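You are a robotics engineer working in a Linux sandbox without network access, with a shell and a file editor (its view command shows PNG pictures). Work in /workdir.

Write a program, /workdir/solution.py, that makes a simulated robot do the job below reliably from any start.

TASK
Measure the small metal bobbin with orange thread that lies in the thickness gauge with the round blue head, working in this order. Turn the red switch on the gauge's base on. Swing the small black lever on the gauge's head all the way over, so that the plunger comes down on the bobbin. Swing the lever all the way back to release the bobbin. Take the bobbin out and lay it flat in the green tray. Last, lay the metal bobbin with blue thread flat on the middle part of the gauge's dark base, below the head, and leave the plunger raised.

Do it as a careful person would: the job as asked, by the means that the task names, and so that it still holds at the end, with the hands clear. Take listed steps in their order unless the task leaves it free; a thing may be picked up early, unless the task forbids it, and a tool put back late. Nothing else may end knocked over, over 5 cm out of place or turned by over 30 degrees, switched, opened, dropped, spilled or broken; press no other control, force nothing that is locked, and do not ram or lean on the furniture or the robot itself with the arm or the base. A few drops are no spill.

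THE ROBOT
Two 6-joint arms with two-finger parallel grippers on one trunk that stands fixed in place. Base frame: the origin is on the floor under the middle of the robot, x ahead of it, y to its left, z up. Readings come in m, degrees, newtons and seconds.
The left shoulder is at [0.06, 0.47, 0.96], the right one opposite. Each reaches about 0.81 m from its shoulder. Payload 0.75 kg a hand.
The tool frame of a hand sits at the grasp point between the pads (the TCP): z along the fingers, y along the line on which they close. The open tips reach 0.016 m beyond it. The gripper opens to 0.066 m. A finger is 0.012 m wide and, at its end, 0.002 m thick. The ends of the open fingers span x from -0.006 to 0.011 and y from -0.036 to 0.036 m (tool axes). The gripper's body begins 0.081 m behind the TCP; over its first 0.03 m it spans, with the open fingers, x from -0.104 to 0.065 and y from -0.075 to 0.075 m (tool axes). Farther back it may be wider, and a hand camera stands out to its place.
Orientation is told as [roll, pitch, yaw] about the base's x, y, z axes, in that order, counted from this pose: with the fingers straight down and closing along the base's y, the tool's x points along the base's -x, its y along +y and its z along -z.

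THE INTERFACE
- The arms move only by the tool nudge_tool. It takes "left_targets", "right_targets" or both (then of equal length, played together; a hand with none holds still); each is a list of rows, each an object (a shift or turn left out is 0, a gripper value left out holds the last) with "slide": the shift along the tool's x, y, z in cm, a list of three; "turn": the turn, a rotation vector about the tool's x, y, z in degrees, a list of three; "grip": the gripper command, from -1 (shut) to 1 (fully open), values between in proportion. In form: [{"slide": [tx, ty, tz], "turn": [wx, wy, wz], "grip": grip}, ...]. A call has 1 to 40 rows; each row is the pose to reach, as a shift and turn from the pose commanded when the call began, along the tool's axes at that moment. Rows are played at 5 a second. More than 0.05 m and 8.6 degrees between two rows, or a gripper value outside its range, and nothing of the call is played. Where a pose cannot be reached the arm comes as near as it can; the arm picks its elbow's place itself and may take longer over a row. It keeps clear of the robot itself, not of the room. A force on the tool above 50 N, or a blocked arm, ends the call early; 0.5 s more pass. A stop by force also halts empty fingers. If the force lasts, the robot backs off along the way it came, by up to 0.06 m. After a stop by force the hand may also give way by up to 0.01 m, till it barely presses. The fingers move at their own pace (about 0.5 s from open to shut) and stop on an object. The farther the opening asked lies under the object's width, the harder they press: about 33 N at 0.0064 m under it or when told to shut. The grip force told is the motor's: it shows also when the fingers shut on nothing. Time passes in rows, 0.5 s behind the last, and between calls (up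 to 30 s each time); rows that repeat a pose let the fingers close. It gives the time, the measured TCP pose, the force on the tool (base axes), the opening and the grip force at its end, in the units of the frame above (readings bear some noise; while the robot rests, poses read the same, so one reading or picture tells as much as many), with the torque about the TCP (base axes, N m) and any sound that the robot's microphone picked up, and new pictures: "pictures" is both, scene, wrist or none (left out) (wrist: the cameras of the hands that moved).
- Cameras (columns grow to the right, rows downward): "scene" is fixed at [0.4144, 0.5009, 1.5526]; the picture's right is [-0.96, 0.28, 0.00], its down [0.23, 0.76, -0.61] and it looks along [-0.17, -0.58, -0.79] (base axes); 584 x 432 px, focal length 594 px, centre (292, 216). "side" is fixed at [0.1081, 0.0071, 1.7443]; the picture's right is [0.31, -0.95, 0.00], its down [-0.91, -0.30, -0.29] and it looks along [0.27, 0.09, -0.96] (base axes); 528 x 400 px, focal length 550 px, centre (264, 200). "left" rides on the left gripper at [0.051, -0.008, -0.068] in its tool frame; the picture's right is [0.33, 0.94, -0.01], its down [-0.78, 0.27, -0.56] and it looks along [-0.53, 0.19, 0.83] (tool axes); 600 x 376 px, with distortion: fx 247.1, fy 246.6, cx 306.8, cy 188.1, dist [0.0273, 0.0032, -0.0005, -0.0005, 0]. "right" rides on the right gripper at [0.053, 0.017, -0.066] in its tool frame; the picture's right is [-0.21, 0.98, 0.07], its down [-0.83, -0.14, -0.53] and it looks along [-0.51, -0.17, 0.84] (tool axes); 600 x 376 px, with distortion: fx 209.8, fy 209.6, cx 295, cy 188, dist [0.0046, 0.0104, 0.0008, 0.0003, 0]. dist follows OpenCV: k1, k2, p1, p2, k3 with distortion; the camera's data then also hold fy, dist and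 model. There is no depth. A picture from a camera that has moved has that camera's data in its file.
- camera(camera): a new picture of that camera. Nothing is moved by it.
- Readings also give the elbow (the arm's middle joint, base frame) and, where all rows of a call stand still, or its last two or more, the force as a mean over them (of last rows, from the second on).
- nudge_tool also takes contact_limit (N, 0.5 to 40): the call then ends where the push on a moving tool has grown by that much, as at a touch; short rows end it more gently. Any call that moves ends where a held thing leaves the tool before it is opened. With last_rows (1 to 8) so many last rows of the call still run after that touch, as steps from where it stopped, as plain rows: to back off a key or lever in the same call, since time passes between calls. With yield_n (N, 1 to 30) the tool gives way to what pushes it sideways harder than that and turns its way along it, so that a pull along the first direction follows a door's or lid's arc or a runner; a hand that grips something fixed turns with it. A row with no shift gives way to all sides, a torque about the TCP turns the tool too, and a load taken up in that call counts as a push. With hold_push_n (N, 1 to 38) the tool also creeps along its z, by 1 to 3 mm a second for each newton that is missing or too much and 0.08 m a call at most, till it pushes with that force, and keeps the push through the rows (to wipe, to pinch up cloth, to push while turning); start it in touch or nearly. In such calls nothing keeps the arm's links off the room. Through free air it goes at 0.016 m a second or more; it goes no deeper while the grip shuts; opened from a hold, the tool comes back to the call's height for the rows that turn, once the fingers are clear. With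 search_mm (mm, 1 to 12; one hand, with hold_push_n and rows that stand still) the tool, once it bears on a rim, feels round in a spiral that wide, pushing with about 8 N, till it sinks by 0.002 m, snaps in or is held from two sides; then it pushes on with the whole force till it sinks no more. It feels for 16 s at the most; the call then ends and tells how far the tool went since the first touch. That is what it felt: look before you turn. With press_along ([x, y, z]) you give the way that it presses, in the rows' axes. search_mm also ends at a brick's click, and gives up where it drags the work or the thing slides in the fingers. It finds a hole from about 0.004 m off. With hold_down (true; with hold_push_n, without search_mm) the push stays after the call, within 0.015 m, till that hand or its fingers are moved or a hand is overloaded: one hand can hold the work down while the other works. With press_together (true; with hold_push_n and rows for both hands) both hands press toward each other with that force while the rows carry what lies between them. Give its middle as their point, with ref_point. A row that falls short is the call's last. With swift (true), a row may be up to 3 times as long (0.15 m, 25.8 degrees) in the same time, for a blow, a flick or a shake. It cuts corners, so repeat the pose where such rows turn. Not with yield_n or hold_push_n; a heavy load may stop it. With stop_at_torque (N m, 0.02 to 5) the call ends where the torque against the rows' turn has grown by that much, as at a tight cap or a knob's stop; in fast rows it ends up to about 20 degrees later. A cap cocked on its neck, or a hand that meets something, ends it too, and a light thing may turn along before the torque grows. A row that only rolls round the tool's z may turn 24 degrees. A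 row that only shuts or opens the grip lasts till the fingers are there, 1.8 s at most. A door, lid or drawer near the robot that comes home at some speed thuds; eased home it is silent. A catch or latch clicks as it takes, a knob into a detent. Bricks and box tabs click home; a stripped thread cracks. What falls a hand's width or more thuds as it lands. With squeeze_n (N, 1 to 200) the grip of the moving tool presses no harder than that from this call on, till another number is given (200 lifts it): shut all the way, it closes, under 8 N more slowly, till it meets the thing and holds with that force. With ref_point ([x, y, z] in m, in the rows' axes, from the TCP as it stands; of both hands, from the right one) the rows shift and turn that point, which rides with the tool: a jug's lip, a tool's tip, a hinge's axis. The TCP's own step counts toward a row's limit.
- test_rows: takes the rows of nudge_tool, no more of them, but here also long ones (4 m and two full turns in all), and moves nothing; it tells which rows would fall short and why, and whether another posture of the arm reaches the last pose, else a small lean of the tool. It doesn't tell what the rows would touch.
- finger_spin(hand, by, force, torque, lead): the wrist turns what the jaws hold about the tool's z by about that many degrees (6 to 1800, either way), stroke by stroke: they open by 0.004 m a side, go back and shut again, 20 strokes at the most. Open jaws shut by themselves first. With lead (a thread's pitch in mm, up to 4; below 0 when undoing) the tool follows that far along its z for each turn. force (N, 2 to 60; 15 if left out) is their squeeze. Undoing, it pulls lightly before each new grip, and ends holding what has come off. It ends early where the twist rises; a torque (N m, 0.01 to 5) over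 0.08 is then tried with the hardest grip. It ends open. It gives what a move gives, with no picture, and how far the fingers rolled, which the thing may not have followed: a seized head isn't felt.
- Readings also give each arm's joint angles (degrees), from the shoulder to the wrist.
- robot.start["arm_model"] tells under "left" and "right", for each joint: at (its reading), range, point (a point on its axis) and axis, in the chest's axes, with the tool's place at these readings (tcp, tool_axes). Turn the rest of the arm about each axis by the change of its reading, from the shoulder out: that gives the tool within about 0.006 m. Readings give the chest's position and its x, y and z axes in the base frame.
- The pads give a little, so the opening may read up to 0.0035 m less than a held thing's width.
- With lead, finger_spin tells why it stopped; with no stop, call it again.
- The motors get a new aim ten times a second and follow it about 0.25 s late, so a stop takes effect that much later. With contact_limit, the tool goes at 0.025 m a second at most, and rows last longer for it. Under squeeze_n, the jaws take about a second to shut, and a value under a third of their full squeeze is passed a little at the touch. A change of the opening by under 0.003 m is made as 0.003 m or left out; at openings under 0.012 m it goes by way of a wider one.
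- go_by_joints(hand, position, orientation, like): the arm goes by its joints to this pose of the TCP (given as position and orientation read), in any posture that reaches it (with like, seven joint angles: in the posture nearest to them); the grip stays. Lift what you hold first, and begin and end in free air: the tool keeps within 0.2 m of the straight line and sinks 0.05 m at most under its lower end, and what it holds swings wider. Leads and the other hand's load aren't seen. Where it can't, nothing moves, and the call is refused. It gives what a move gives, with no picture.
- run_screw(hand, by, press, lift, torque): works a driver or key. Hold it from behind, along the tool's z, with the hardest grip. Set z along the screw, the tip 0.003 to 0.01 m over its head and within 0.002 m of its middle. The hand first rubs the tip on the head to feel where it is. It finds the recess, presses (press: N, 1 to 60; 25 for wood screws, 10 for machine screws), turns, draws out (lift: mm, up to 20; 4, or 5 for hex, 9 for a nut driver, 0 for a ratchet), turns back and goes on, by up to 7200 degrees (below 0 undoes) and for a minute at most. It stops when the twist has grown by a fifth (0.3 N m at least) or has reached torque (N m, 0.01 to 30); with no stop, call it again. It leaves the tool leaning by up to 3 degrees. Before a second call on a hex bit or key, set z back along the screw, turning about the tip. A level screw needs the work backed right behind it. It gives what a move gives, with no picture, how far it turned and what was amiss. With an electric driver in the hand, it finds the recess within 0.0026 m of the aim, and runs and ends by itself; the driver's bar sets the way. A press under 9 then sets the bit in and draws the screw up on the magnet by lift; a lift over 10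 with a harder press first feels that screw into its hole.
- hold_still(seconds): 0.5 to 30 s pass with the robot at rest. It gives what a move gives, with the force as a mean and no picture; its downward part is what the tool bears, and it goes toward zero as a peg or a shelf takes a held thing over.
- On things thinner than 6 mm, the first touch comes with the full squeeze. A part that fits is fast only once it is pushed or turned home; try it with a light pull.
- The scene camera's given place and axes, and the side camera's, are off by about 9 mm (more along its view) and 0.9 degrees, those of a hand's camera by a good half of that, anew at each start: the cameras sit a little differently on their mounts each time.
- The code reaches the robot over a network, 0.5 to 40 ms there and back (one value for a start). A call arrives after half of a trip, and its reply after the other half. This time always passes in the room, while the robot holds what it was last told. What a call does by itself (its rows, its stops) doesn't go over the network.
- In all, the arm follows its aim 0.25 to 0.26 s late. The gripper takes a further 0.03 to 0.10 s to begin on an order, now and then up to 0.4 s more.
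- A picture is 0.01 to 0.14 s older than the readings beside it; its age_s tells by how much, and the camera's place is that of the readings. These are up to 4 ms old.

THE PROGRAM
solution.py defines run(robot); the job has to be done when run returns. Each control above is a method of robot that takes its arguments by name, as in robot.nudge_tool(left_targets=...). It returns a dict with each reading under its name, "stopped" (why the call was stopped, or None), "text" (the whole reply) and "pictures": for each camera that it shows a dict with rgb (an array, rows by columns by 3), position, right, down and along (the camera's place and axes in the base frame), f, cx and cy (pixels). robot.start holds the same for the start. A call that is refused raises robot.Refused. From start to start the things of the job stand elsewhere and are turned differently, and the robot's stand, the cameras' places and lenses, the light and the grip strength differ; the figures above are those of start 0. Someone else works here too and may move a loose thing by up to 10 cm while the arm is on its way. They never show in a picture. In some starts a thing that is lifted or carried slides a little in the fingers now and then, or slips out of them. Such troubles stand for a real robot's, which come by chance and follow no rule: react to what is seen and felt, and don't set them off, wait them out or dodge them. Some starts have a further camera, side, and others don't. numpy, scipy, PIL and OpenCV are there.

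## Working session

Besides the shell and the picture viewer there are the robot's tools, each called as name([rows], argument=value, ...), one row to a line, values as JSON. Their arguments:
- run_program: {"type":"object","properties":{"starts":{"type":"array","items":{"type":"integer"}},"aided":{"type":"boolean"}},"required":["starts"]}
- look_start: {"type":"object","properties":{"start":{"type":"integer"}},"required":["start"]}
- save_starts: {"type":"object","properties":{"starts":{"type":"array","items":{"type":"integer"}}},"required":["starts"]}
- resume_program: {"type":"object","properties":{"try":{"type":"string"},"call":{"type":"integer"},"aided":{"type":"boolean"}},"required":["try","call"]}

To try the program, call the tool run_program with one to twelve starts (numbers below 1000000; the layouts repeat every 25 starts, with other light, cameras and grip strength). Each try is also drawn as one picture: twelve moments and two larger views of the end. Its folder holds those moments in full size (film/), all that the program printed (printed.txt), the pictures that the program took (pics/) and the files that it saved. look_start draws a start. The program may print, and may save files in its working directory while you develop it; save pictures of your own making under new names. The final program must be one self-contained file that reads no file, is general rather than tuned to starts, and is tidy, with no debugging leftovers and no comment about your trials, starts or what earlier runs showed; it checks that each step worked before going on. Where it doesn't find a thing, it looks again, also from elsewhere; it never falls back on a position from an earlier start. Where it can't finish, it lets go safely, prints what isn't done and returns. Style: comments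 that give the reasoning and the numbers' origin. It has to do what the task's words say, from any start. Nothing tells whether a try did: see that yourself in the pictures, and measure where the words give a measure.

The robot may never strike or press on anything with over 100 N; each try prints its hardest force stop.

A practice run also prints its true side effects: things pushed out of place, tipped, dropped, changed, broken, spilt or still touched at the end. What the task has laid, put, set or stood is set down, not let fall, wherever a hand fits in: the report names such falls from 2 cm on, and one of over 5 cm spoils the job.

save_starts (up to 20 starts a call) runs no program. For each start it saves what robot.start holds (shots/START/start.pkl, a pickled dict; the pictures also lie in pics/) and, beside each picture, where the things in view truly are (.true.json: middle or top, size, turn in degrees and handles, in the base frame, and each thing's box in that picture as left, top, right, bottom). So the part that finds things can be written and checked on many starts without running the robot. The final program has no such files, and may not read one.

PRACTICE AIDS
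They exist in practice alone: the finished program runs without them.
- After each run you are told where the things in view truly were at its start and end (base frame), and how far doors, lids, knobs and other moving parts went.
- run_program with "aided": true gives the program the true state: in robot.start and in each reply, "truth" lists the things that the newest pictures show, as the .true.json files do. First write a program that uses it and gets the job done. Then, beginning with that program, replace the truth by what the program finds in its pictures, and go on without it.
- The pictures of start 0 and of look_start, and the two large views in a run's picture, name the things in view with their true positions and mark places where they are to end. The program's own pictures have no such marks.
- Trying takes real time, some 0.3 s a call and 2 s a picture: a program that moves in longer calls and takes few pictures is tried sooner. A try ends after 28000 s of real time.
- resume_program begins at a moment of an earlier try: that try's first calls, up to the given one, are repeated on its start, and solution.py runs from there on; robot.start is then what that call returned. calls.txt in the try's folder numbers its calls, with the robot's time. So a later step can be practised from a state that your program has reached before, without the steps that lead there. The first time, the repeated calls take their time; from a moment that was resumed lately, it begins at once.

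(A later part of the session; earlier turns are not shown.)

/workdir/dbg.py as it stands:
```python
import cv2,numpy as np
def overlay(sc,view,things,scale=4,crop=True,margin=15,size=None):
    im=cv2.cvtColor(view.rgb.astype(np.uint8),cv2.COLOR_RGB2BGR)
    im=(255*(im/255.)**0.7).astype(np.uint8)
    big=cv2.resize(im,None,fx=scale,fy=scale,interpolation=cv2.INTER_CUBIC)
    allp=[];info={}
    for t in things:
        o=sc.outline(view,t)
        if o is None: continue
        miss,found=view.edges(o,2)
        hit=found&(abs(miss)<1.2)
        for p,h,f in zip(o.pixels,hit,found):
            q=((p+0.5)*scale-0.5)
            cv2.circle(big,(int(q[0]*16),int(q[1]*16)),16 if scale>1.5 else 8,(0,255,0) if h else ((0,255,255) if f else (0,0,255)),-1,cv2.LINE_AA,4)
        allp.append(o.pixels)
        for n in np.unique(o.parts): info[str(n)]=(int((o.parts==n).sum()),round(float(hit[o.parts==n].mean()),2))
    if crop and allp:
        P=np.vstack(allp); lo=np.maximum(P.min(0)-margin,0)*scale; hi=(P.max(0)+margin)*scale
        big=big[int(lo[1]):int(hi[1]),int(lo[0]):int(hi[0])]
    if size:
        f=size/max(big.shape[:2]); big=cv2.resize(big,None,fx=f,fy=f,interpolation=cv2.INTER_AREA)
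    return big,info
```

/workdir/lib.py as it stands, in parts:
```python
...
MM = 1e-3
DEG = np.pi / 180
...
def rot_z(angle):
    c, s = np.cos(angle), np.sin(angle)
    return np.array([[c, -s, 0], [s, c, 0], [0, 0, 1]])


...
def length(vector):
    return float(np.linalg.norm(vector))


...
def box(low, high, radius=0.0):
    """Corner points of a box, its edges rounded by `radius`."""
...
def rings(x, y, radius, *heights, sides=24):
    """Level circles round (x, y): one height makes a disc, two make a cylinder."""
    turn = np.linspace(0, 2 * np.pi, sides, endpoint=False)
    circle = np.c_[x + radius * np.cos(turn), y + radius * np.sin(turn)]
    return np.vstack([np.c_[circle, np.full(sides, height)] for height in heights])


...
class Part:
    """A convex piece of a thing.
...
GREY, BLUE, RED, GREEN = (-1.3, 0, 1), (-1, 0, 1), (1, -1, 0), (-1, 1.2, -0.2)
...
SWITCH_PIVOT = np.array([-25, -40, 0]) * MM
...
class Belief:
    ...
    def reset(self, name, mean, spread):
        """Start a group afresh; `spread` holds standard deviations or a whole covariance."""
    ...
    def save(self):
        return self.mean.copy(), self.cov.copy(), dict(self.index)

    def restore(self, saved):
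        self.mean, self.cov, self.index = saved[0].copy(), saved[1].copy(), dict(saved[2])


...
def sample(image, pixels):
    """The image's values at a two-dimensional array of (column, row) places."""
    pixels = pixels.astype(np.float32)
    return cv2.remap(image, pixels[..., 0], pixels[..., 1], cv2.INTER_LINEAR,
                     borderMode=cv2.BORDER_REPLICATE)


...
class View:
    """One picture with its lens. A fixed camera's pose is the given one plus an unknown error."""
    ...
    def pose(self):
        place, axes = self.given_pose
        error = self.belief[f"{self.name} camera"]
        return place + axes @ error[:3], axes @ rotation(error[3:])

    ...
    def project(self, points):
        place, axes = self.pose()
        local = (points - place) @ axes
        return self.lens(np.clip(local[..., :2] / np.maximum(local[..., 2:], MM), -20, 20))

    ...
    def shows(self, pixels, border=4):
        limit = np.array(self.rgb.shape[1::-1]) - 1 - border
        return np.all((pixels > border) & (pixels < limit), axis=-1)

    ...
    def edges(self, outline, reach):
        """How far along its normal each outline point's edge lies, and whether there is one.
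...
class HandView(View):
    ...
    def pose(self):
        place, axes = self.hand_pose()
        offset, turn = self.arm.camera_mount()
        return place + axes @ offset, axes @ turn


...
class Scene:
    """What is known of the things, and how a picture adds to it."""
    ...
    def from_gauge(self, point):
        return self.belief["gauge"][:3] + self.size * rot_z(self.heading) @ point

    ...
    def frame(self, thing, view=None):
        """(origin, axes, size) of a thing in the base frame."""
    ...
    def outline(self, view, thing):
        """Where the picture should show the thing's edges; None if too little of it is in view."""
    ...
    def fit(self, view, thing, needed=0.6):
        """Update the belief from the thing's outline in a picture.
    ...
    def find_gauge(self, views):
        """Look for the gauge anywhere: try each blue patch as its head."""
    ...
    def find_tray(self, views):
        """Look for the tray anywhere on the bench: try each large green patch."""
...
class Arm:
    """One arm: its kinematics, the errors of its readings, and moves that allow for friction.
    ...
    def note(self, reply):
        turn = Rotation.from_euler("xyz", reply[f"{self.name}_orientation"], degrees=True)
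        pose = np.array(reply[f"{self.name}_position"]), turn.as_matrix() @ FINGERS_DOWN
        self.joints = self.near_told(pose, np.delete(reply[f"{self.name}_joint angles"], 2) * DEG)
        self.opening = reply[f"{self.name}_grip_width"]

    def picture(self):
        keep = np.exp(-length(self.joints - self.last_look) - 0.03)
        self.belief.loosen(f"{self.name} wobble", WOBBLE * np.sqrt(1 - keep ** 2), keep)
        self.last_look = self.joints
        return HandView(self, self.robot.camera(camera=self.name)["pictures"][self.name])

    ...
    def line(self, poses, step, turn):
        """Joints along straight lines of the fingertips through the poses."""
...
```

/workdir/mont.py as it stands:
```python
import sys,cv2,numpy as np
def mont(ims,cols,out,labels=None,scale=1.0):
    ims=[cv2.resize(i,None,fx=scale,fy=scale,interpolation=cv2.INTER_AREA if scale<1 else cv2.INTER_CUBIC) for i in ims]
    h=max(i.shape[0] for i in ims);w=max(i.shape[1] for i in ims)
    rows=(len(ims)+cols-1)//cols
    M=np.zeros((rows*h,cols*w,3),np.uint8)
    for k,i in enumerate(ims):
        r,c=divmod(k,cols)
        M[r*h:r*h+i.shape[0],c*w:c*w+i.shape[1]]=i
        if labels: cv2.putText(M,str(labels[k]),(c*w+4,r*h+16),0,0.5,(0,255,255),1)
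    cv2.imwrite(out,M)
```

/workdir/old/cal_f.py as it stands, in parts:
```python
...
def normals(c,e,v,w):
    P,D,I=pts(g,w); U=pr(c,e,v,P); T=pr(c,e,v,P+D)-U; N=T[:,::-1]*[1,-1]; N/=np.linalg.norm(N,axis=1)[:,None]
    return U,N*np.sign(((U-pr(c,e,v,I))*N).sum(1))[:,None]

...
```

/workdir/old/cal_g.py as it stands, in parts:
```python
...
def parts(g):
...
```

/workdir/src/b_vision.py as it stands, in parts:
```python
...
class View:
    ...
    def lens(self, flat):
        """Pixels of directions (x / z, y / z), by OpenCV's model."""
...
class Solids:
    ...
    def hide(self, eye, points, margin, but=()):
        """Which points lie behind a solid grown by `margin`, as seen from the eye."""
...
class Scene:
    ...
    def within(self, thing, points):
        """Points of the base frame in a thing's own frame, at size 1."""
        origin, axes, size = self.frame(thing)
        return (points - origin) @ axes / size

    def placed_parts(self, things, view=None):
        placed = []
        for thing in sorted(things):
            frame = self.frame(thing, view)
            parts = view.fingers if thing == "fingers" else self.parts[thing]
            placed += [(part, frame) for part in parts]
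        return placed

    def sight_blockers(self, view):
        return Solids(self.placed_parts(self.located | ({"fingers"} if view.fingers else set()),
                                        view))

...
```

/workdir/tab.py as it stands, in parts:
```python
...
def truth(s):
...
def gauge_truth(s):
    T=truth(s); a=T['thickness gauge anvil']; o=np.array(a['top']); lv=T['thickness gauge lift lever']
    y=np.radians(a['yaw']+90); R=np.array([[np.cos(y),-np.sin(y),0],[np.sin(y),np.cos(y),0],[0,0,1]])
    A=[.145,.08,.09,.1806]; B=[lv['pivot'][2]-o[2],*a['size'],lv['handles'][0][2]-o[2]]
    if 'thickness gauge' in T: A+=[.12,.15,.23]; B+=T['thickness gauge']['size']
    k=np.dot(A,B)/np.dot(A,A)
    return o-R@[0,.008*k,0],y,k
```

View /workdir/pics/m1.jpg

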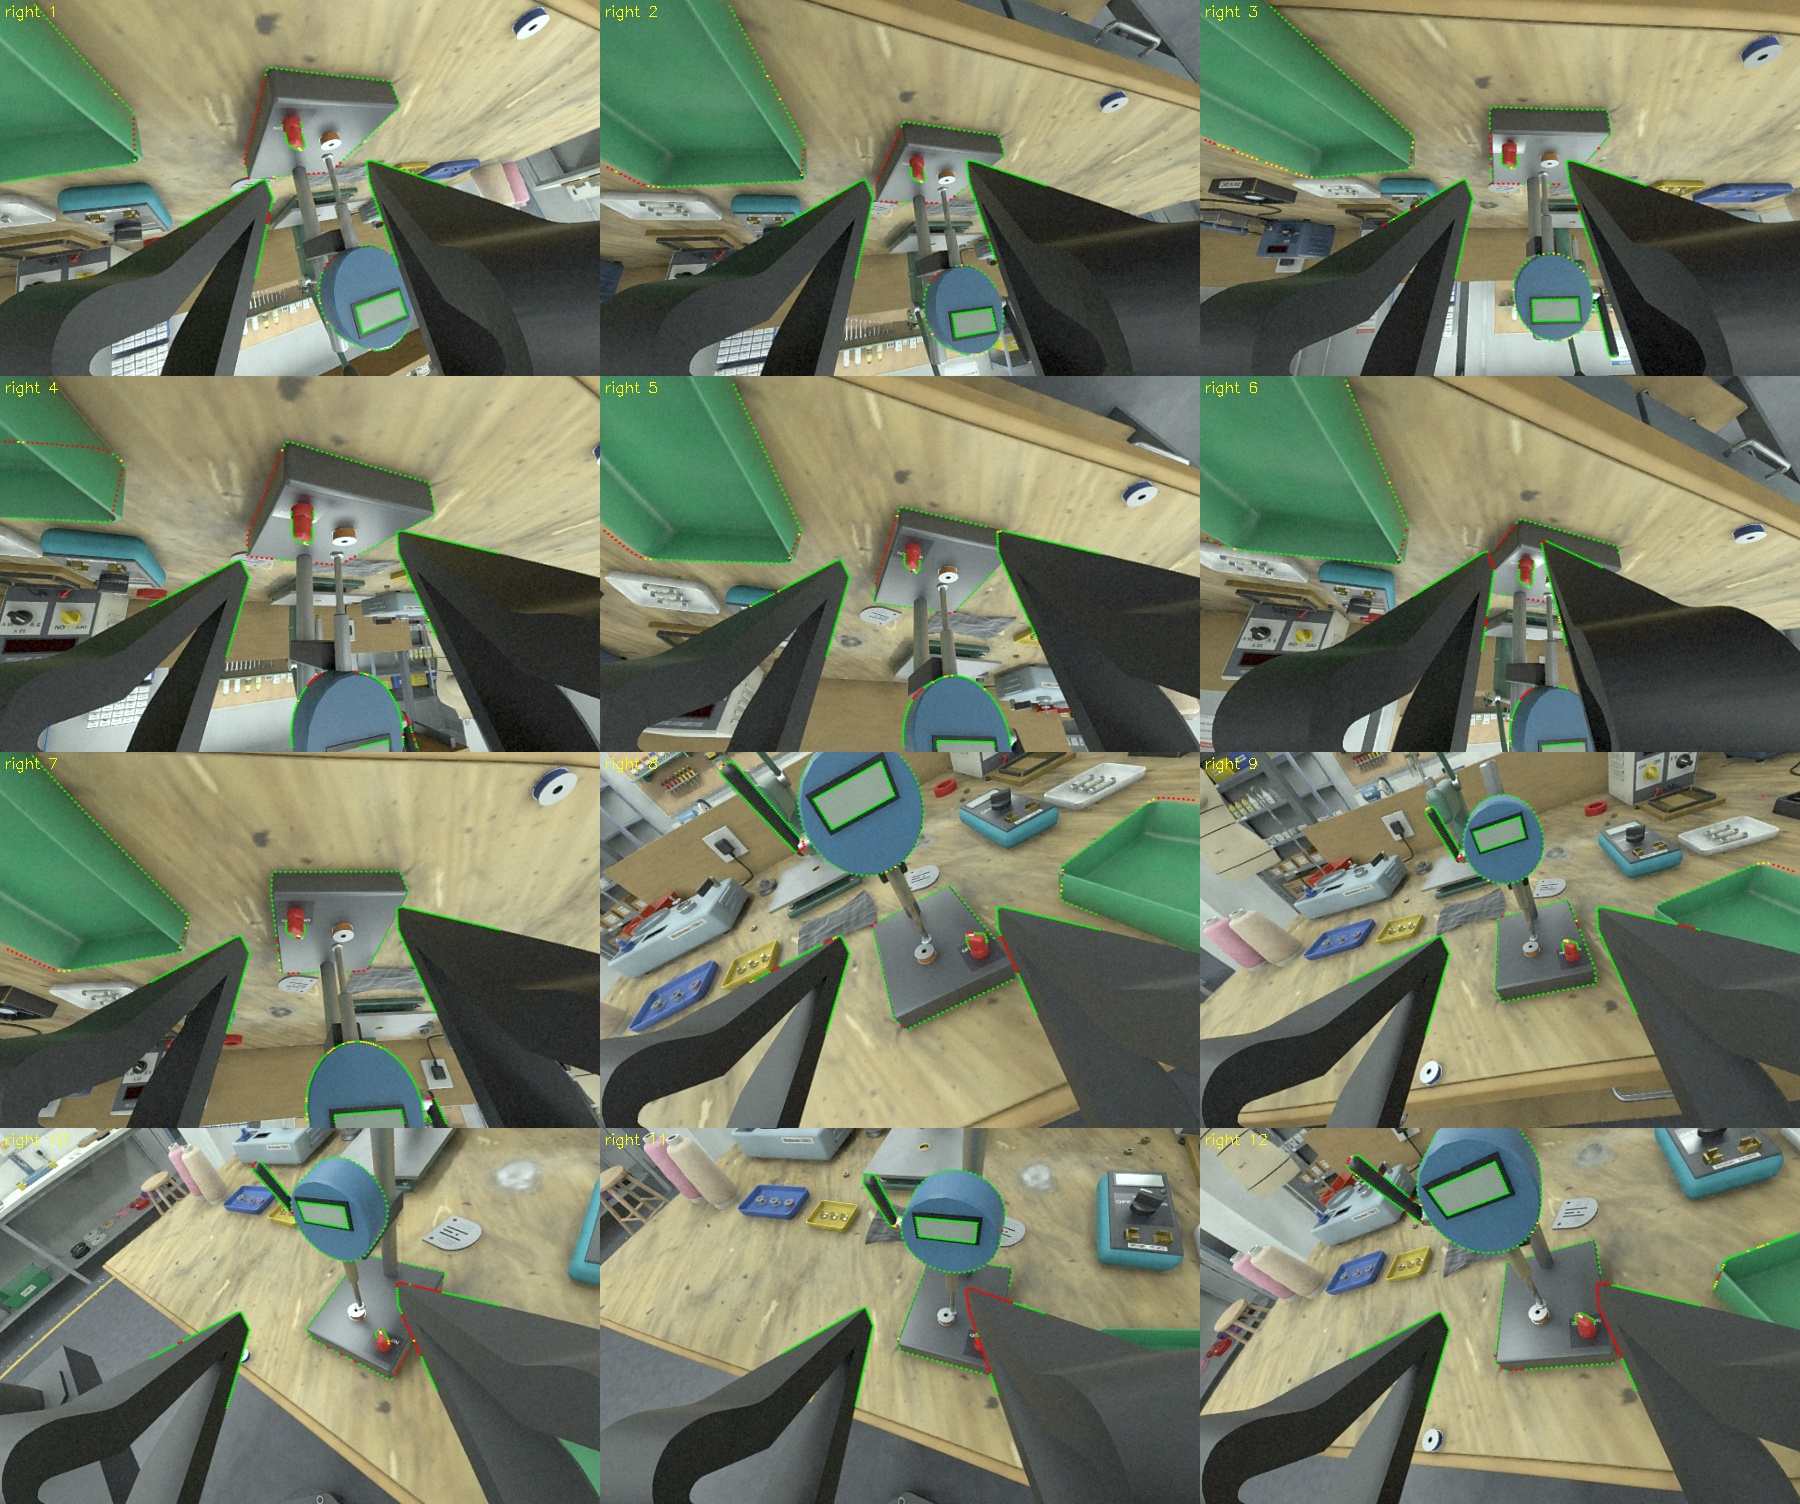

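```bash
cd /workdir && export OMP_NUM_THREADS=1 && cat > cal2.py <<'EOF'
import sys,time,pickle,copy
from lib import *
from tab import truth,gauge_truth
from dbg import overlay
from mont import mont
from scipy.optimize import least_squares
np.set_printoptions(precision=2,suppress=True,linewidth=200)
class R: pass
data=[]
for s in (0,6,10,22):
    start,log=pickle.load(open(f'runs/004_start{s}/log.pkl','rb'))
    r=R(); r.start=start; sc=Scene(); views=[]
    for c in ['scene','side']:
        sc.belief.reset(f'{c} camera',0,[6*MM,6*MM,10*MM]+[.6*DEG]*3); views.append(View(sc.belief,c,start['pictures'][c]))
    arms={n:Arm(r,n,sc.belief) for n in ('left','right')}
    sc.find_gauge(views); sc.find_tray(views)
    for hand,q,rep in log:
        if rep is None or isinstance(rep,str): continue
        a=arms[hand]
        if f'{hand}_position' in rep: a.note(rep)
        if hand in rep.get('pictures',{}):
            r.camera=lambda camera:rep
            v=a.picture()
            sh={t:sc.fit(v,t) for t in ('fingers','gauge','lever')}
            if (sh['gauge'] or 0)>0.6: data.append((s,sc,v,sc.belief.save()))
ims=[];lab=[]
for s,sc,v,sv in data:
    sc.belief.restore(sv)
    p=sc.from_gauge(SWITCH_PIVOT+(0,0,.015)); d=length(p-v.pose()[0])
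    px=v.project(p[None])[0]
    if d<0.21 and v.shows(px,30) and sc.outline(v,'switch'):
        # rectified at top-of-blade level and at base level
        out=[]
        for z in (24,0.3):
            g=np.stack(np.meshgrid(np.linspace(25,-25,250),np.linspace(25,-25,250),indexing='ij'),-1)
            P=np.concatenate([g,np.full((250,250,1),z)],-1)*MM+SWITCH_PIVOT
            o,ax,k=sc.frame('gauge'); im=sample(v.rgb,v.project(o+k*P@ax.T))
            im=(255*(im/255)**.6).astype(np.uint8)[...,::-1].copy()
            for ang in (45,60):
                cv2.line(im,(int(125-60*np.sin(ang*DEG)),int(125-60*np.cos(ang*DEG))),(int(125-120*np.sin(ang*DEG)),int(125-120*np.cos(ang*DEG))),(0,255,0),1)
            cv2.circle(im,(125,125),2,(0,255,0),-1)
            out.append(im)
        ims.append(np.hstack(out)); lab.append(f'{s} {d:.2f}')
print(len(ims))
mont(ims[::max(1,len(ims)//15)][:15],3,'pics/m1.jpg',lab)
EOF
python3 cal2.py
```

```text
2
```

View /workdir/pics/m1.jpg

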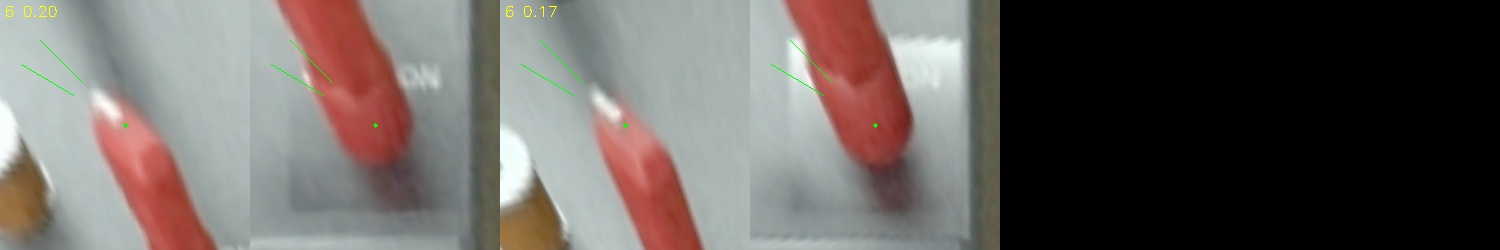

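```bash
cd /workdir && export OMP_NUM_THREADS=1 && sed -i '/^ims=\[\];lab=\[\]/,$d' cal2.py && cat >> cal2.py <<'EOF'
import lib
def calibrate(thing,make,x0,per=None,dmax=1):
    x=np.array(x0,float)
    for it,reach in enumerate((5,4,3,2,2,2,2,2)):
        J=[];r=[]
        for s,sc,v,sv in data:
            sc.belief.restore(sv); make(sc,s,x)
            if length(sc.frame(thing)[0]-v.pose()[0])>dmax: continue
            o=sc.outline(v,thing)
            if o is None: continue
            miss,found=v.edges(o,reach)
            def support(x):
                make(sc,s,x); out=np.zeros(len(o))
                for part in sc.parts[thing]:
                    m=o.parts==part.name
                    if part.cue is None or not m.any(): continue
                    org,ax,k=sc.frame(thing); W=org+k*part.points@ax.T; e,ea=v.pose(); L=(W-e)@ea
                    if L[:,2].min()<0.02: return None
                    out[m]=(o.normals[m]@(L[:,:2]/L[:,2:]*v.focal).T).max(1)
                return out
            b=support(x)
            if b is None: continue
            Jv=np.array([(support(x+0.02*np.eye(len(x))[i])-b)/0.02 for i in range(len(x))]).T
            J.append(Jv[found]); r.append(miss[found])
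        J=np.vstack(J); r=np.concatenate(r); w=1/(1+(r/(0.4*reach))**2)
        H=(J.T*w)@J+0.3*np.eye(len(x)); x=x+np.linalg.solve(H,(J.T*w)@r)
        print(thing,x,len(r),np.median(abs(r)).round(3))
    return x
def mk_sw(sc,s,x):
    a,L,W,H,rad,m0,m1,mw,mh=x
    sc.belief.mean[sc.belief.index['switch']]=a*DEG
    sc.parts['switch']=[Part("blade", box((-L,-W,3),(L,W,H),rad),RED,true_above=11),Part("mark",box((m0,-mw,mh),(m1,mw,mh)),(-0.5,1,0),painted_on='blade')]
calibrate('switch',mk_sw,[47,8.4,4.6,24,2.5,1,8,1,24.3],dmax=0.3)
tr={s:sc.belief['tray'] for s,sc,v,sv in data}; S=sorted(tr)
def mk_tr(sc,s,x):
    a,b,rad,H,a2,b2=x[:6]; i=6+3*S.index(s)
    o,yaw,k=gauge_truth_c[s]; T=TT[s]
    rel=(np.array(T['top'])-o)@rot_z(yaw)/k+np.array([x[i],x[i+1],0])*MM
    sc.belief.mean[sc.belief.index['tray']]=(*sc.from_gauge(rel)[:2],T['yaw']*DEG-yaw+sc.heading+x[i+2]*DEG)
    sc.parts['tray']=[Part('tray',np.vstack([rings(sx*(A-rad),sy*(B-rad),rad,z) for sx in (-1,1) for sy in (-1,1) for A,B,z in ((a,b,H),(a2,b2,1))]),GREEN,painted_on='tray')]
gauge_truth_c={s:gauge_truth(s) for s in S}; TT={s:truth(s)['green work tray'] for s in S}; print(TT[6])
calibrate('tray',mk_tr,[68,98,10,38,68,98]+[0]*12)
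EOF
python3 cal2.py
```

```text
switch [49.9   8.35  4.74 23.27  3.19  1.    8.    1.   24.3 ] 589 0.386
switch [53.64  8.47  4.75 23.5   3.81  1.    8.    1.   24.3 ] 548 0.314
switch [56.6   8.6   4.63 23.79  4.13  1.    8.    1.   24.3 ] 512 0.343
switch [58.55  8.68  4.58 24.09  4.42  1.    8.    1.   24.3 ] 544 0.346
switch [60.46  8.74  4.49 24.31  4.63  1.    8.    1.   24.3 ] 557 0.338
switch [61.99  8.69  4.47 24.4   4.79  1.    8.    1.   24.3 ] 534 0.327
switch [63.57  8.63  4.42 24.47  4.9   1.    8.    1.   24.3 ] 503 0.32
switch [64.23  8.61  4.43 24.51  4.98  1.    8.    1.   24.3 ] 491 0.294
{'name': 'green work tray', 'top': [0.508, -0.22, 0.839], 'size': [0.135, 0.198], 'yaw': 108.0}
tray [68.87 99.52 11.52 38.96 67.54 97.63  3.04 -1.42 -0.66 -0.   -0.86 -0.54 -0.25 -1.98 -0.3   2.24 -3.51 -0.33] 3287 2.073
tray [69.26 99.76 10.84 38.88 67.45 97.51  3.37 -1.7  -0.92  0.1  -1.55 -0.61 -0.36 -2.41 -0.55  2.17 -4.25 -0.51] 3303 0.623
tray [69.35 99.77 10.01 38.82 67.45 97.33  3.52 -1.69 -1.04  0.25 -1.9  -0.66 -0.48 -2.46 -0.75  2.16 -4.37 -0.64] 3277 0.527
tray [69.39 99.76  9.47 38.85 67.42 97.13  3.56 -1.58 -1.1   0.32 -1.97 -0.78 -0.6  -2.35 -0.93  2.13 -4.29 -0.71] 3263 0.479
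tray [69.38 99.73  8.85 38.87 67.32 96.95  3.53 -1.53 -1.1   0.3  -1.93 -0.88 -0.73 -2.26 -1.08  2.09 -4.21 -0.73] 3265 0.463
tray [69.22 99.66  8.11 38.92 67.29 96.82  3.58 -1.49 -1.09  0.29 -1.96 -0.96 -0.76 -2.2  -1.17  2.13 -4.19 -0.74] 3260 0.45
tray [69.06 99.59  7.45 38.96 67.24 96.72  3.61 -1.47 -1.05  0.25 -1.96 -1.   -0.78 -2.13 -1.25  2.16 -4.12 -0.73] 3263 0.441
tray [68.89 99.5   6.83 39.   67.18 96.6   3.61 -1.46 -1.01  0.21 -1.93 -1.04 -0.82 -2.07 -1.27  2.21 -4.02 -0.69] 3270 0.438
```

```bash
cd /workdir && export OMP_NUM_THREADS=1 && sed -i '/^calibrate(/d' cal2.py && cat > cal3.py <<'EOF'
exec(open('cal2.py').read())
ims=[];lab=[]
im=cv2.imread('runs/003_start6/pics/021_right.png')[85:185,360:460]; ims.append((255*(cv2.resize(im,(400,400),interpolation=cv2.INTER_CUBIC)/255)**.6).astype(np.uint8)); lab.append('021')
im=cv2.imread('runs/003_start6/pics/009_right.png')[150:230,292:372]; ims.append((255*(cv2.resize(im,(400,400),interpolation=cv2.INTER_CUBIC)/255)**.6).astype(np.uint8)[::-1,::-1]); lab.append('009')
L=[]
for s,sc,v,sv in data:
    sc.belief.restore(sv); p=sc.from_gauge(SWITCH_PIVOT+(0,0,.015)); e=v.pose()[0]-p; d=length(e)
    o=sc.outline(v,'switch')
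    if o is None or len(o)<12 or d>0.3: continue
    e=rot_z(-sc.heading)@e
    sc.belief.mean[sc.belief.index['switch']]=45*DEG
    im,_=overlay(sc,v,['switch'],10,True,10,400)
    L.append((np.arctan2(-e[1],-e[0])/DEG,np.arcsin(e[2]/d)/DEG,d,im))
L.sort(key=lambda x:x[0]); print(len(L))
for a,b,d,im in [L[int(i)] for i in np.linspace(0,len(L)-1,10)]: ims.append(im); lab.append(f'az {a:.0f} el {b:.0f} {d:.2f}')
mont(ims,4,'pics/m1.jpg',lab)
EOF
python3 cal3.py
```

```text
{'name': 'green work tray', 'top': [0.508, -0.22, 0.839], 'size': [0.135, 0.198], 'yaw': 108.0}
35
```

View /workdir/pics/m1.jpg

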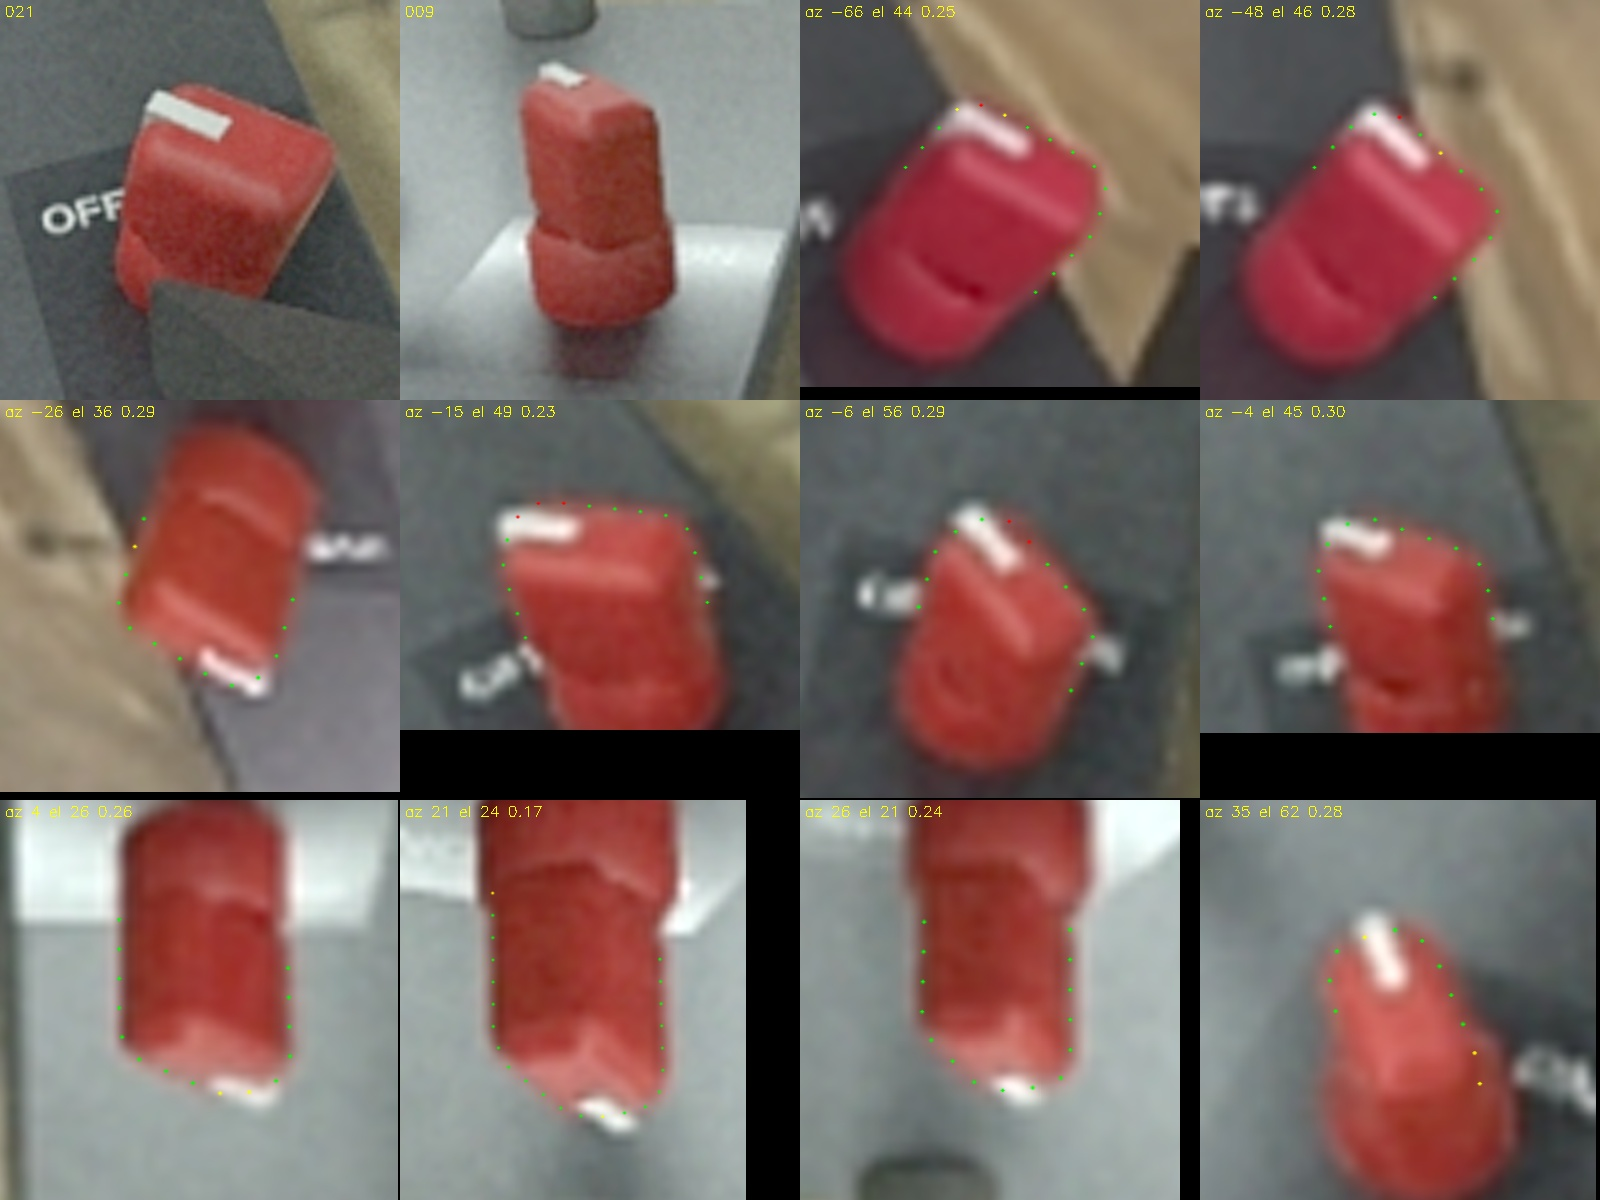

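```bash
cd /workdir && export OMP_NUM_THREADS=1 && cat > cal3.py <<'EOF'
exec(open('cal2.py').read())
A=[];B=[];angs=[]
for s,sc,v,sv in data:
    sc.belief.restore(sv); c=SWITCH_PIVOT+np.array([3,3.5,24.3])*MM; p=sc.from_gauge(c); e=v.pose()[0]-p; d=length(e)
    o=sc.outline(v,'switch')
    if o is None or len(o)<12 or d>0.33: continue
    if sc.sight_blockers(v).hide(v.pose()[0],p[None],0.006,but=['blade'])[0]: continue
    g=np.stack(np.meshgrid(np.linspace(-12,12,97),np.linspace(-12,12,97),indexing='ij'),-1)
    P=np.concatenate([g,np.full((97,97,1),24.3)],-1)*MM+SWITCH_PIVOT
    org,ax,k=sc.frame('gauge'); im=sample(v.rgb,v.project(org+k*P@ax.T))[...,1]
    near=np.linalg.norm(g-(3,3.5),axis=-1)<7.5
    top=im[near].max(); ring=np.percentile(im[~near],90)
    if top<ring*1.35: continue
    w=np.clip(im-(0.5*top+0.5*ring),0,None)*near; m=(g*w[...,None]).sum((0,1))/w.sum()
    q=sc.within('gauge',v.pose()[0])/MM-SWITCH_PIVOT/MM; X=np.append(m,24.3); u=(q-X)/length(q-X)
    Pm=np.eye(3)-np.outer(u,u); A.append(Pm); B.append(Pm@X)
    print(s,m,u, round(np.arctan2(m[1],m[0])/DEG))
X=np.linalg.lstsq(np.vstack(A),np.concatenate(B),rcond=None)[0]; print(X,np.arctan2(X[1],X[0])/DEG, np.std(np.vstack(A)@X-np.concatenate(B)))
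EOF
python3 cal3.py
```

```text
{'name': 'green work tray', 'top': [0.508, -0.22, 0.839], 'size': [0.135, 0.198], 'yaw': 108.0}
0 [3.18 3.39] [-0.68 -0.39  0.62] 47
0 [3.48 3.8 ] [-0.73 -0.37  0.58] 48
0 [3.24 3.32] [-0.74 -0.16  0.65] 46
0 [3.4  4.04] [-0.81  0.43  0.39] 50
0 [3.26 3.69] [-0.65  0.45  0.62] 49
0 [3.02 3.73] [-0.76  0.36  0.54] 51
6 [3.29 3.57] [-0.82 -0.38  0.43] 47
6 [3.43 3.93] [-0.82 -0.38  0.43] 49
6 [4.18 4.29] [-0.92 -0.07  0.4 ] 46
6 [2.93 3.36] [-0.87 -0.35  0.36] 49
6 [3.46 3.74] [-0.78 -0.24  0.58] 47
6 [3.5  3.65] [-0.82 -0.03  0.58] 46
6 [3.17 3.7 ] [-0.67  0.16  0.73] 49
6 [3.17 3.31] [-0.73  0.04  0.69] 46
6 [3.78 3.47] [-0.4  -0.28  0.87] 43
6 [3.65 3.78] [-0.52 -0.1   0.84] 46
6 [3.65 3.78] [-0.57  0.04  0.82] 46
6 [3.57 4.  ] [-0.85 -0.01  0.53] 48
6 [3.93 3.77] [-0.49  0.51  0.71] 44
6 [3.79 3.7 ] [-0.37  0.23  0.9 ] 44
6 [3.98 3.75] [-0.32  0.66  0.68] 43
6 [3.66 3.92] [-0.6   0.17  0.78] 47
6 [3.75 3.7 ] [-0.38  0.51  0.78] 45
10 [3.47 3.41] [-0.53  0.03  0.85] 45
22 [3.39 3.6 ] [-0.72  0.09  0.69] 47
22 [3.52 3.53] [-0.8   0.17  0.57] 45
22 [4.44 4.04] [-0.47  0.68  0.56] 42
22 [3.55 3.59] [-0.5   0.14  0.85] 45
22 [2.82 3.16] [-0.52  0.58  0.63] 48
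22 [3.14 3.31] [-0.63  0.22  0.75] 47
[ 3.65  3.66 24.16] 45.075411134362554 0.2098377762848262
```

```bash
cd /workdir && export OMP_NUM_THREADS=1 && sed -i 's/enumerate((5,4,3,2,2,2,2,2))/enumerate((5,5,4,4,4,3,3,3,3,3,2,2,2))/; s/        print(thing,x,len(r)/        if it%4==0: print(thing,x,len(r)/' cal2.py && cat > cal3.py <<'EOF'
exec(open('cal2.py').read())
def mk(sc,s,x): mk_sw(sc,s,[45,*x,1,8,1,24.3])
calibrate('switch',mk,[8.4,4.6,24,2.5],dmax=0.3)
def mk_tr(sc,s,x):
    a,b,rad,H,a2,b2,z0,rad2=x[:8]; i=8+3*S.index(s)
    o,yaw,k=gauge_truth_c[s]; T=TT[s]
    rel=(np.array(T['top'])-o)@rot_z(yaw)/k+np.array([x[i],x[i+1],0])*MM
    sc.belief.mean[sc.belief.index['tray']]=(*sc.from_gauge(rel)[:2],T['yaw']*DEG-yaw+sc.heading+x[i+2]*DEG)
    sc.parts['tray']=[Part('tray',np.vstack([rings(sx*(A-r),sy*(B-r),r,z) for sx in (-1,1) for sy in (-1,1) for A,B,z,r in ((a,b,H,rad),(a2,b2,z0,rad2))]),GREEN,painted_on='tray')]
x=calibrate('tray',mk_tr,[69,99.5,6,39,67,97,1,6]+[2,-2,-1]*4)
ims=[]
for s,sc,v,sv in data:
    sc.belief.restore(sv); mk_tr(sc,s,x); o=sc.outline(v,'tray')
    if o is not None and len(o)>55: ims.append(overlay(sc,v,['tray'],3,True,10,600)[0])
print(len(ims)); mont([ims[int(i)] for i in np.linspace(0,len(ims)-1,6)],3,'pics/m1.jpg')
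EOF
python3 cal3.py
```

```text
{'name': 'green work tray', 'top': [0.508, -0.22, 0.839], 'size': [0.135, 0.198], 'yaw': 108.0}
switch [ 8.35  5.17 23.36  3.42] 585 0.36
switch [ 8.26  5.39 23.33  3.63] 559 0.319
switch [ 8.19  5.23 23.33  3.21] 547 0.258
switch [ 8.1   5.12 23.4   2.89] 534 0.208
tray [68.61 99.18 12.   39.16 67.   96.75  1.67  8.5   2.91 -1.49 -0.93  0.38 -1.74 -0.91 -0.17 -1.89 -0.95  1.85 -3.19 -0.75] 3341 0.752
tray [69.85 99.97 16.48 38.79 67.76 97.59  1.72 11.1   3.3  -1.76 -1.18  0.17 -1.68 -1.72 -1.13 -2.29 -1.85  1.86 -4.24 -0.92] 3321 0.519
tray [ 69.8  100.36  17.51  38.52  68.56  97.82   1.74  11.42   3.91  -1.94  -1.61   0.12  -1.89  -2.6   -1.04  -2.32  -2.88   2.32  -4.63  -1.22] 3226 0.688
tray [ 69.73 100.41  17.62  38.46  68.98  97.74   1.94  11.39   4.11  -1.91  -1.73  -0.01  -1.68  -3.04  -1.17  -2.06  -3.39   2.49  -4.61  -1.31] 3051 0.721
26
```

View /workdir/pics/m1.jpg

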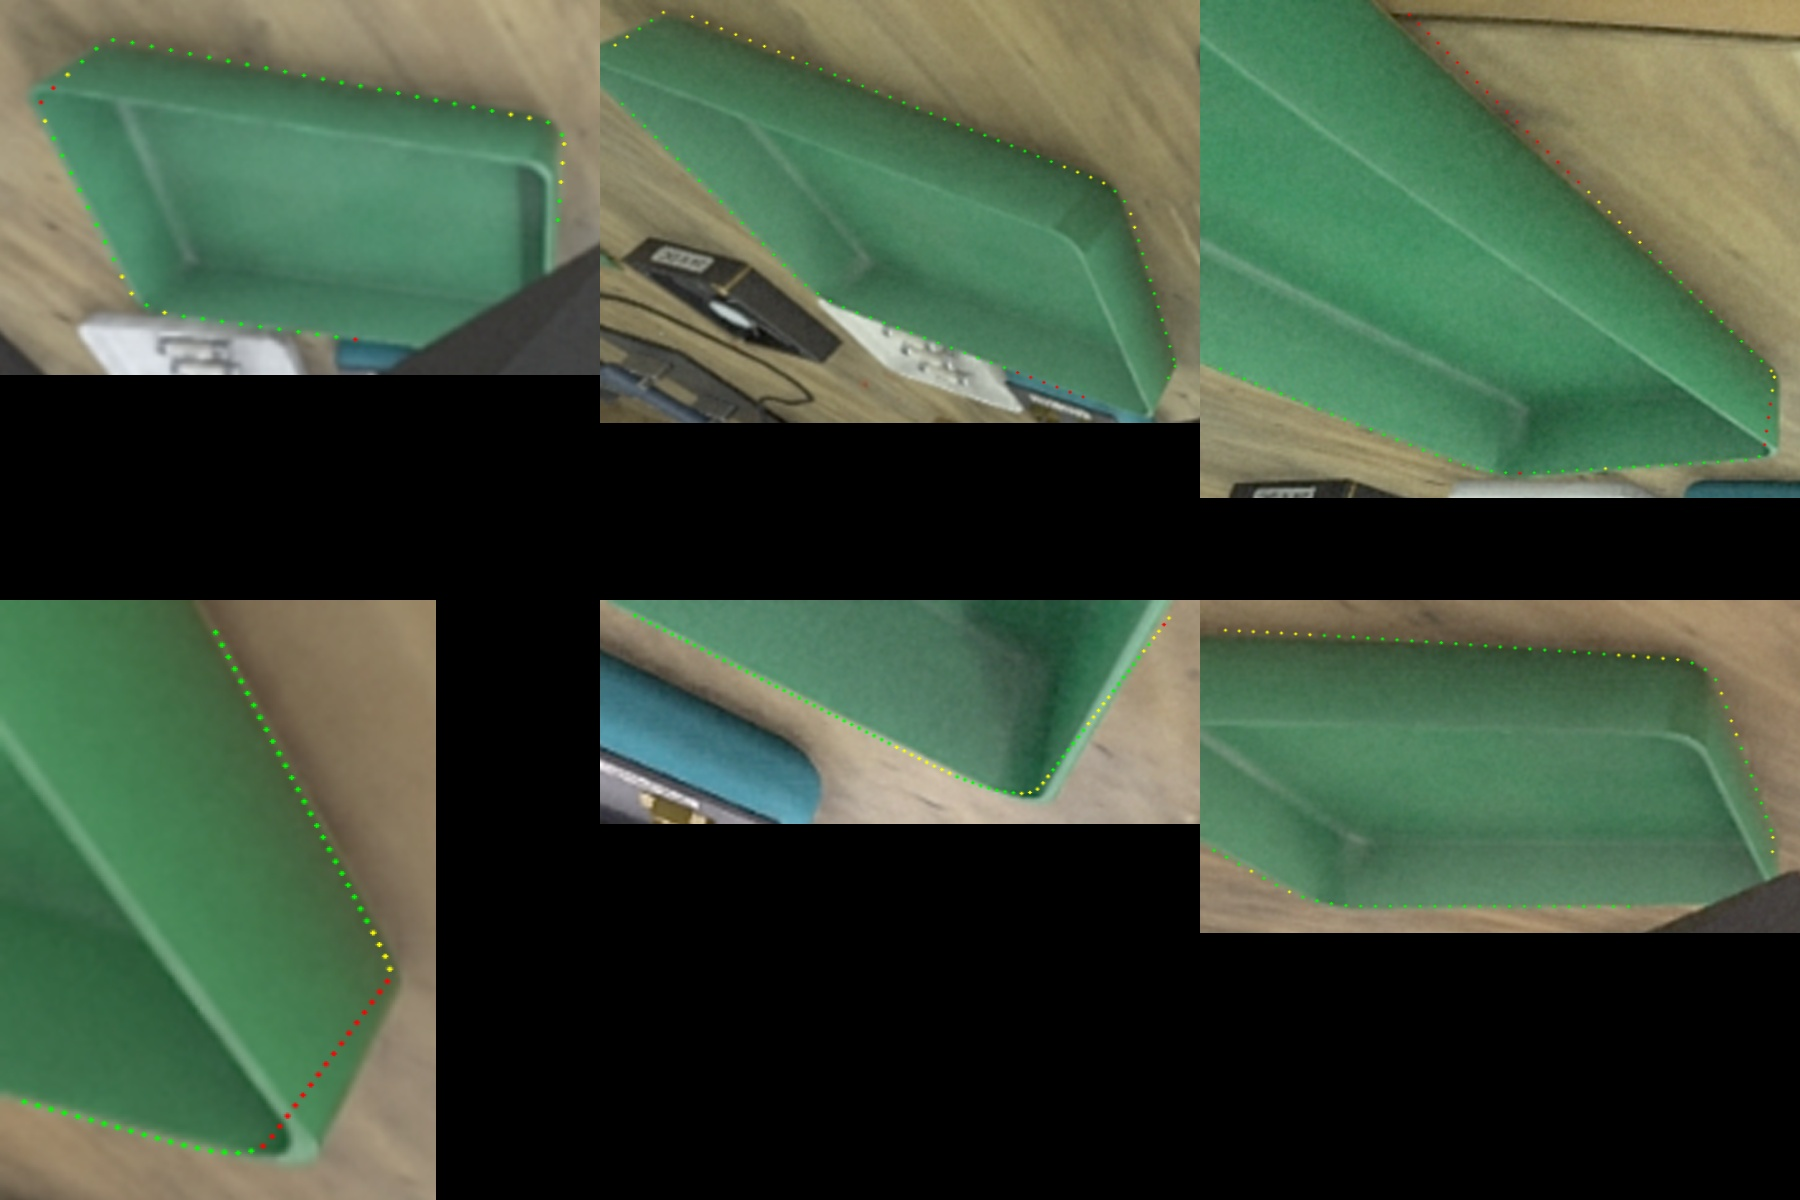

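```bash
cd /workdir && export OMP_NUM_THREADS=1 && cat >> cal2.py <<'EOF'
def calibrate(thing,make,x0,dmax=1,reaches=(5,3,2)):
    x=np.array(x0,float)
    for reach in reaches:
        obs=[]
        for s,sc,v,sv in data:
            sc.belief.restore(sv); make(sc,s,x)
            if length(sc.frame(thing,v)[0]-v.pose()[0])>dmax: continue
            o=sc.outline(v,thing)
            if o is None: continue
            miss,found=v.edges(o,reach); px=(o.pixels+miss[:,None]*o.normals)[found]
            flat=(px-v.centre)/v.focal
            for _ in range(12): flat=flat+0.8*(px-v.lens(flat))/v.focal
            e,ea=v.pose(); org,ax,k=sc.frame(thing,v)
            ok=[p.name for p,_ in sc.placed_parts([thing],v) if ((org+k*p.points@ax.T-e)@ea)[:,2].min()>0.03 and p.cue is not None]
            obs.append((s,sc,v,sv,flat*v.focal,o.parts[found],e,ea,ok))
        def res(x):
            out=[]
            for s,sc,v,sv,px,parts,e,ea,ok in obs:
                sc.belief.restore(sv); make(sc,s,x)
                for p,(org,ax,k) in sc.placed_parts([thing],v):
                    m=parts==p.name
                    if p.name not in ok or not m.any(): continue
                    L=(org+k*p.points@ax.T-e)@ea; eq=ConvexHull(L[:,:2]/L[:,2:]*v.focal).equations
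                    out.append((px[m]@eq[:,:2].T+eq[:,2]).max(1))
            return np.concatenate(out)
        for it in range(3):
            r=res(x); J=np.array([(res(x+0.02*d)-r)/0.02 for d in np.eye(len(x))]).T; w=1/(1+(r/(0.3*reach))**2)
            x=x-np.linalg.solve((J.T*w)@J+0.3*np.eye(len(x)),(J.T*w)@r)
        print(thing,x,len(r),np.median(abs(res(x))).round(3),flush=True)
    return x
EOF
sed -i 's/+\[2,-2,-1\]\*4/+[0,0,0]*4/' cal3.py; time python3 cal3.py
```

```text
{'name': 'green work tray', 'top': [0.508, -0.22, 0.839], 'size': [0.135, 0.198], 'yaw': 108.0}
switch [ 7.99  5.22 23.    2.8 ] 585 0.308
switch [ 8.13  5.16 23.38  3.03] 542 0.237
switch [ 8.05  5.07 23.4   2.76] 532 0.202
tray [69.11 99.    7.79 39.59 66.04 96.47  1.81  6.91  1.99 -0.93  0.26 -0.36 -0.61 -0.34 -1.4  -1.49 -0.29  1.17 -3.08  0.66] 3337 0.317
tray [69.33 98.92  8.2  39.54 65.94 96.53  1.68  6.25  2.01 -1.03  0.26 -0.32 -0.66 -0.34 -1.66 -1.72 -0.43  1.08 -3.33  0.77] 3284 0.298
tray [69.3  98.91  7.78 39.56 65.85 96.44  1.57  5.88  2.01 -1.02  0.25 -0.37 -0.71 -0.35 -1.74 -1.72 -0.5   1.1  -3.28  0.79] 3274 0.295
28
real	0m16.828s
user	0m16.099s
sys	0m0.951s
```

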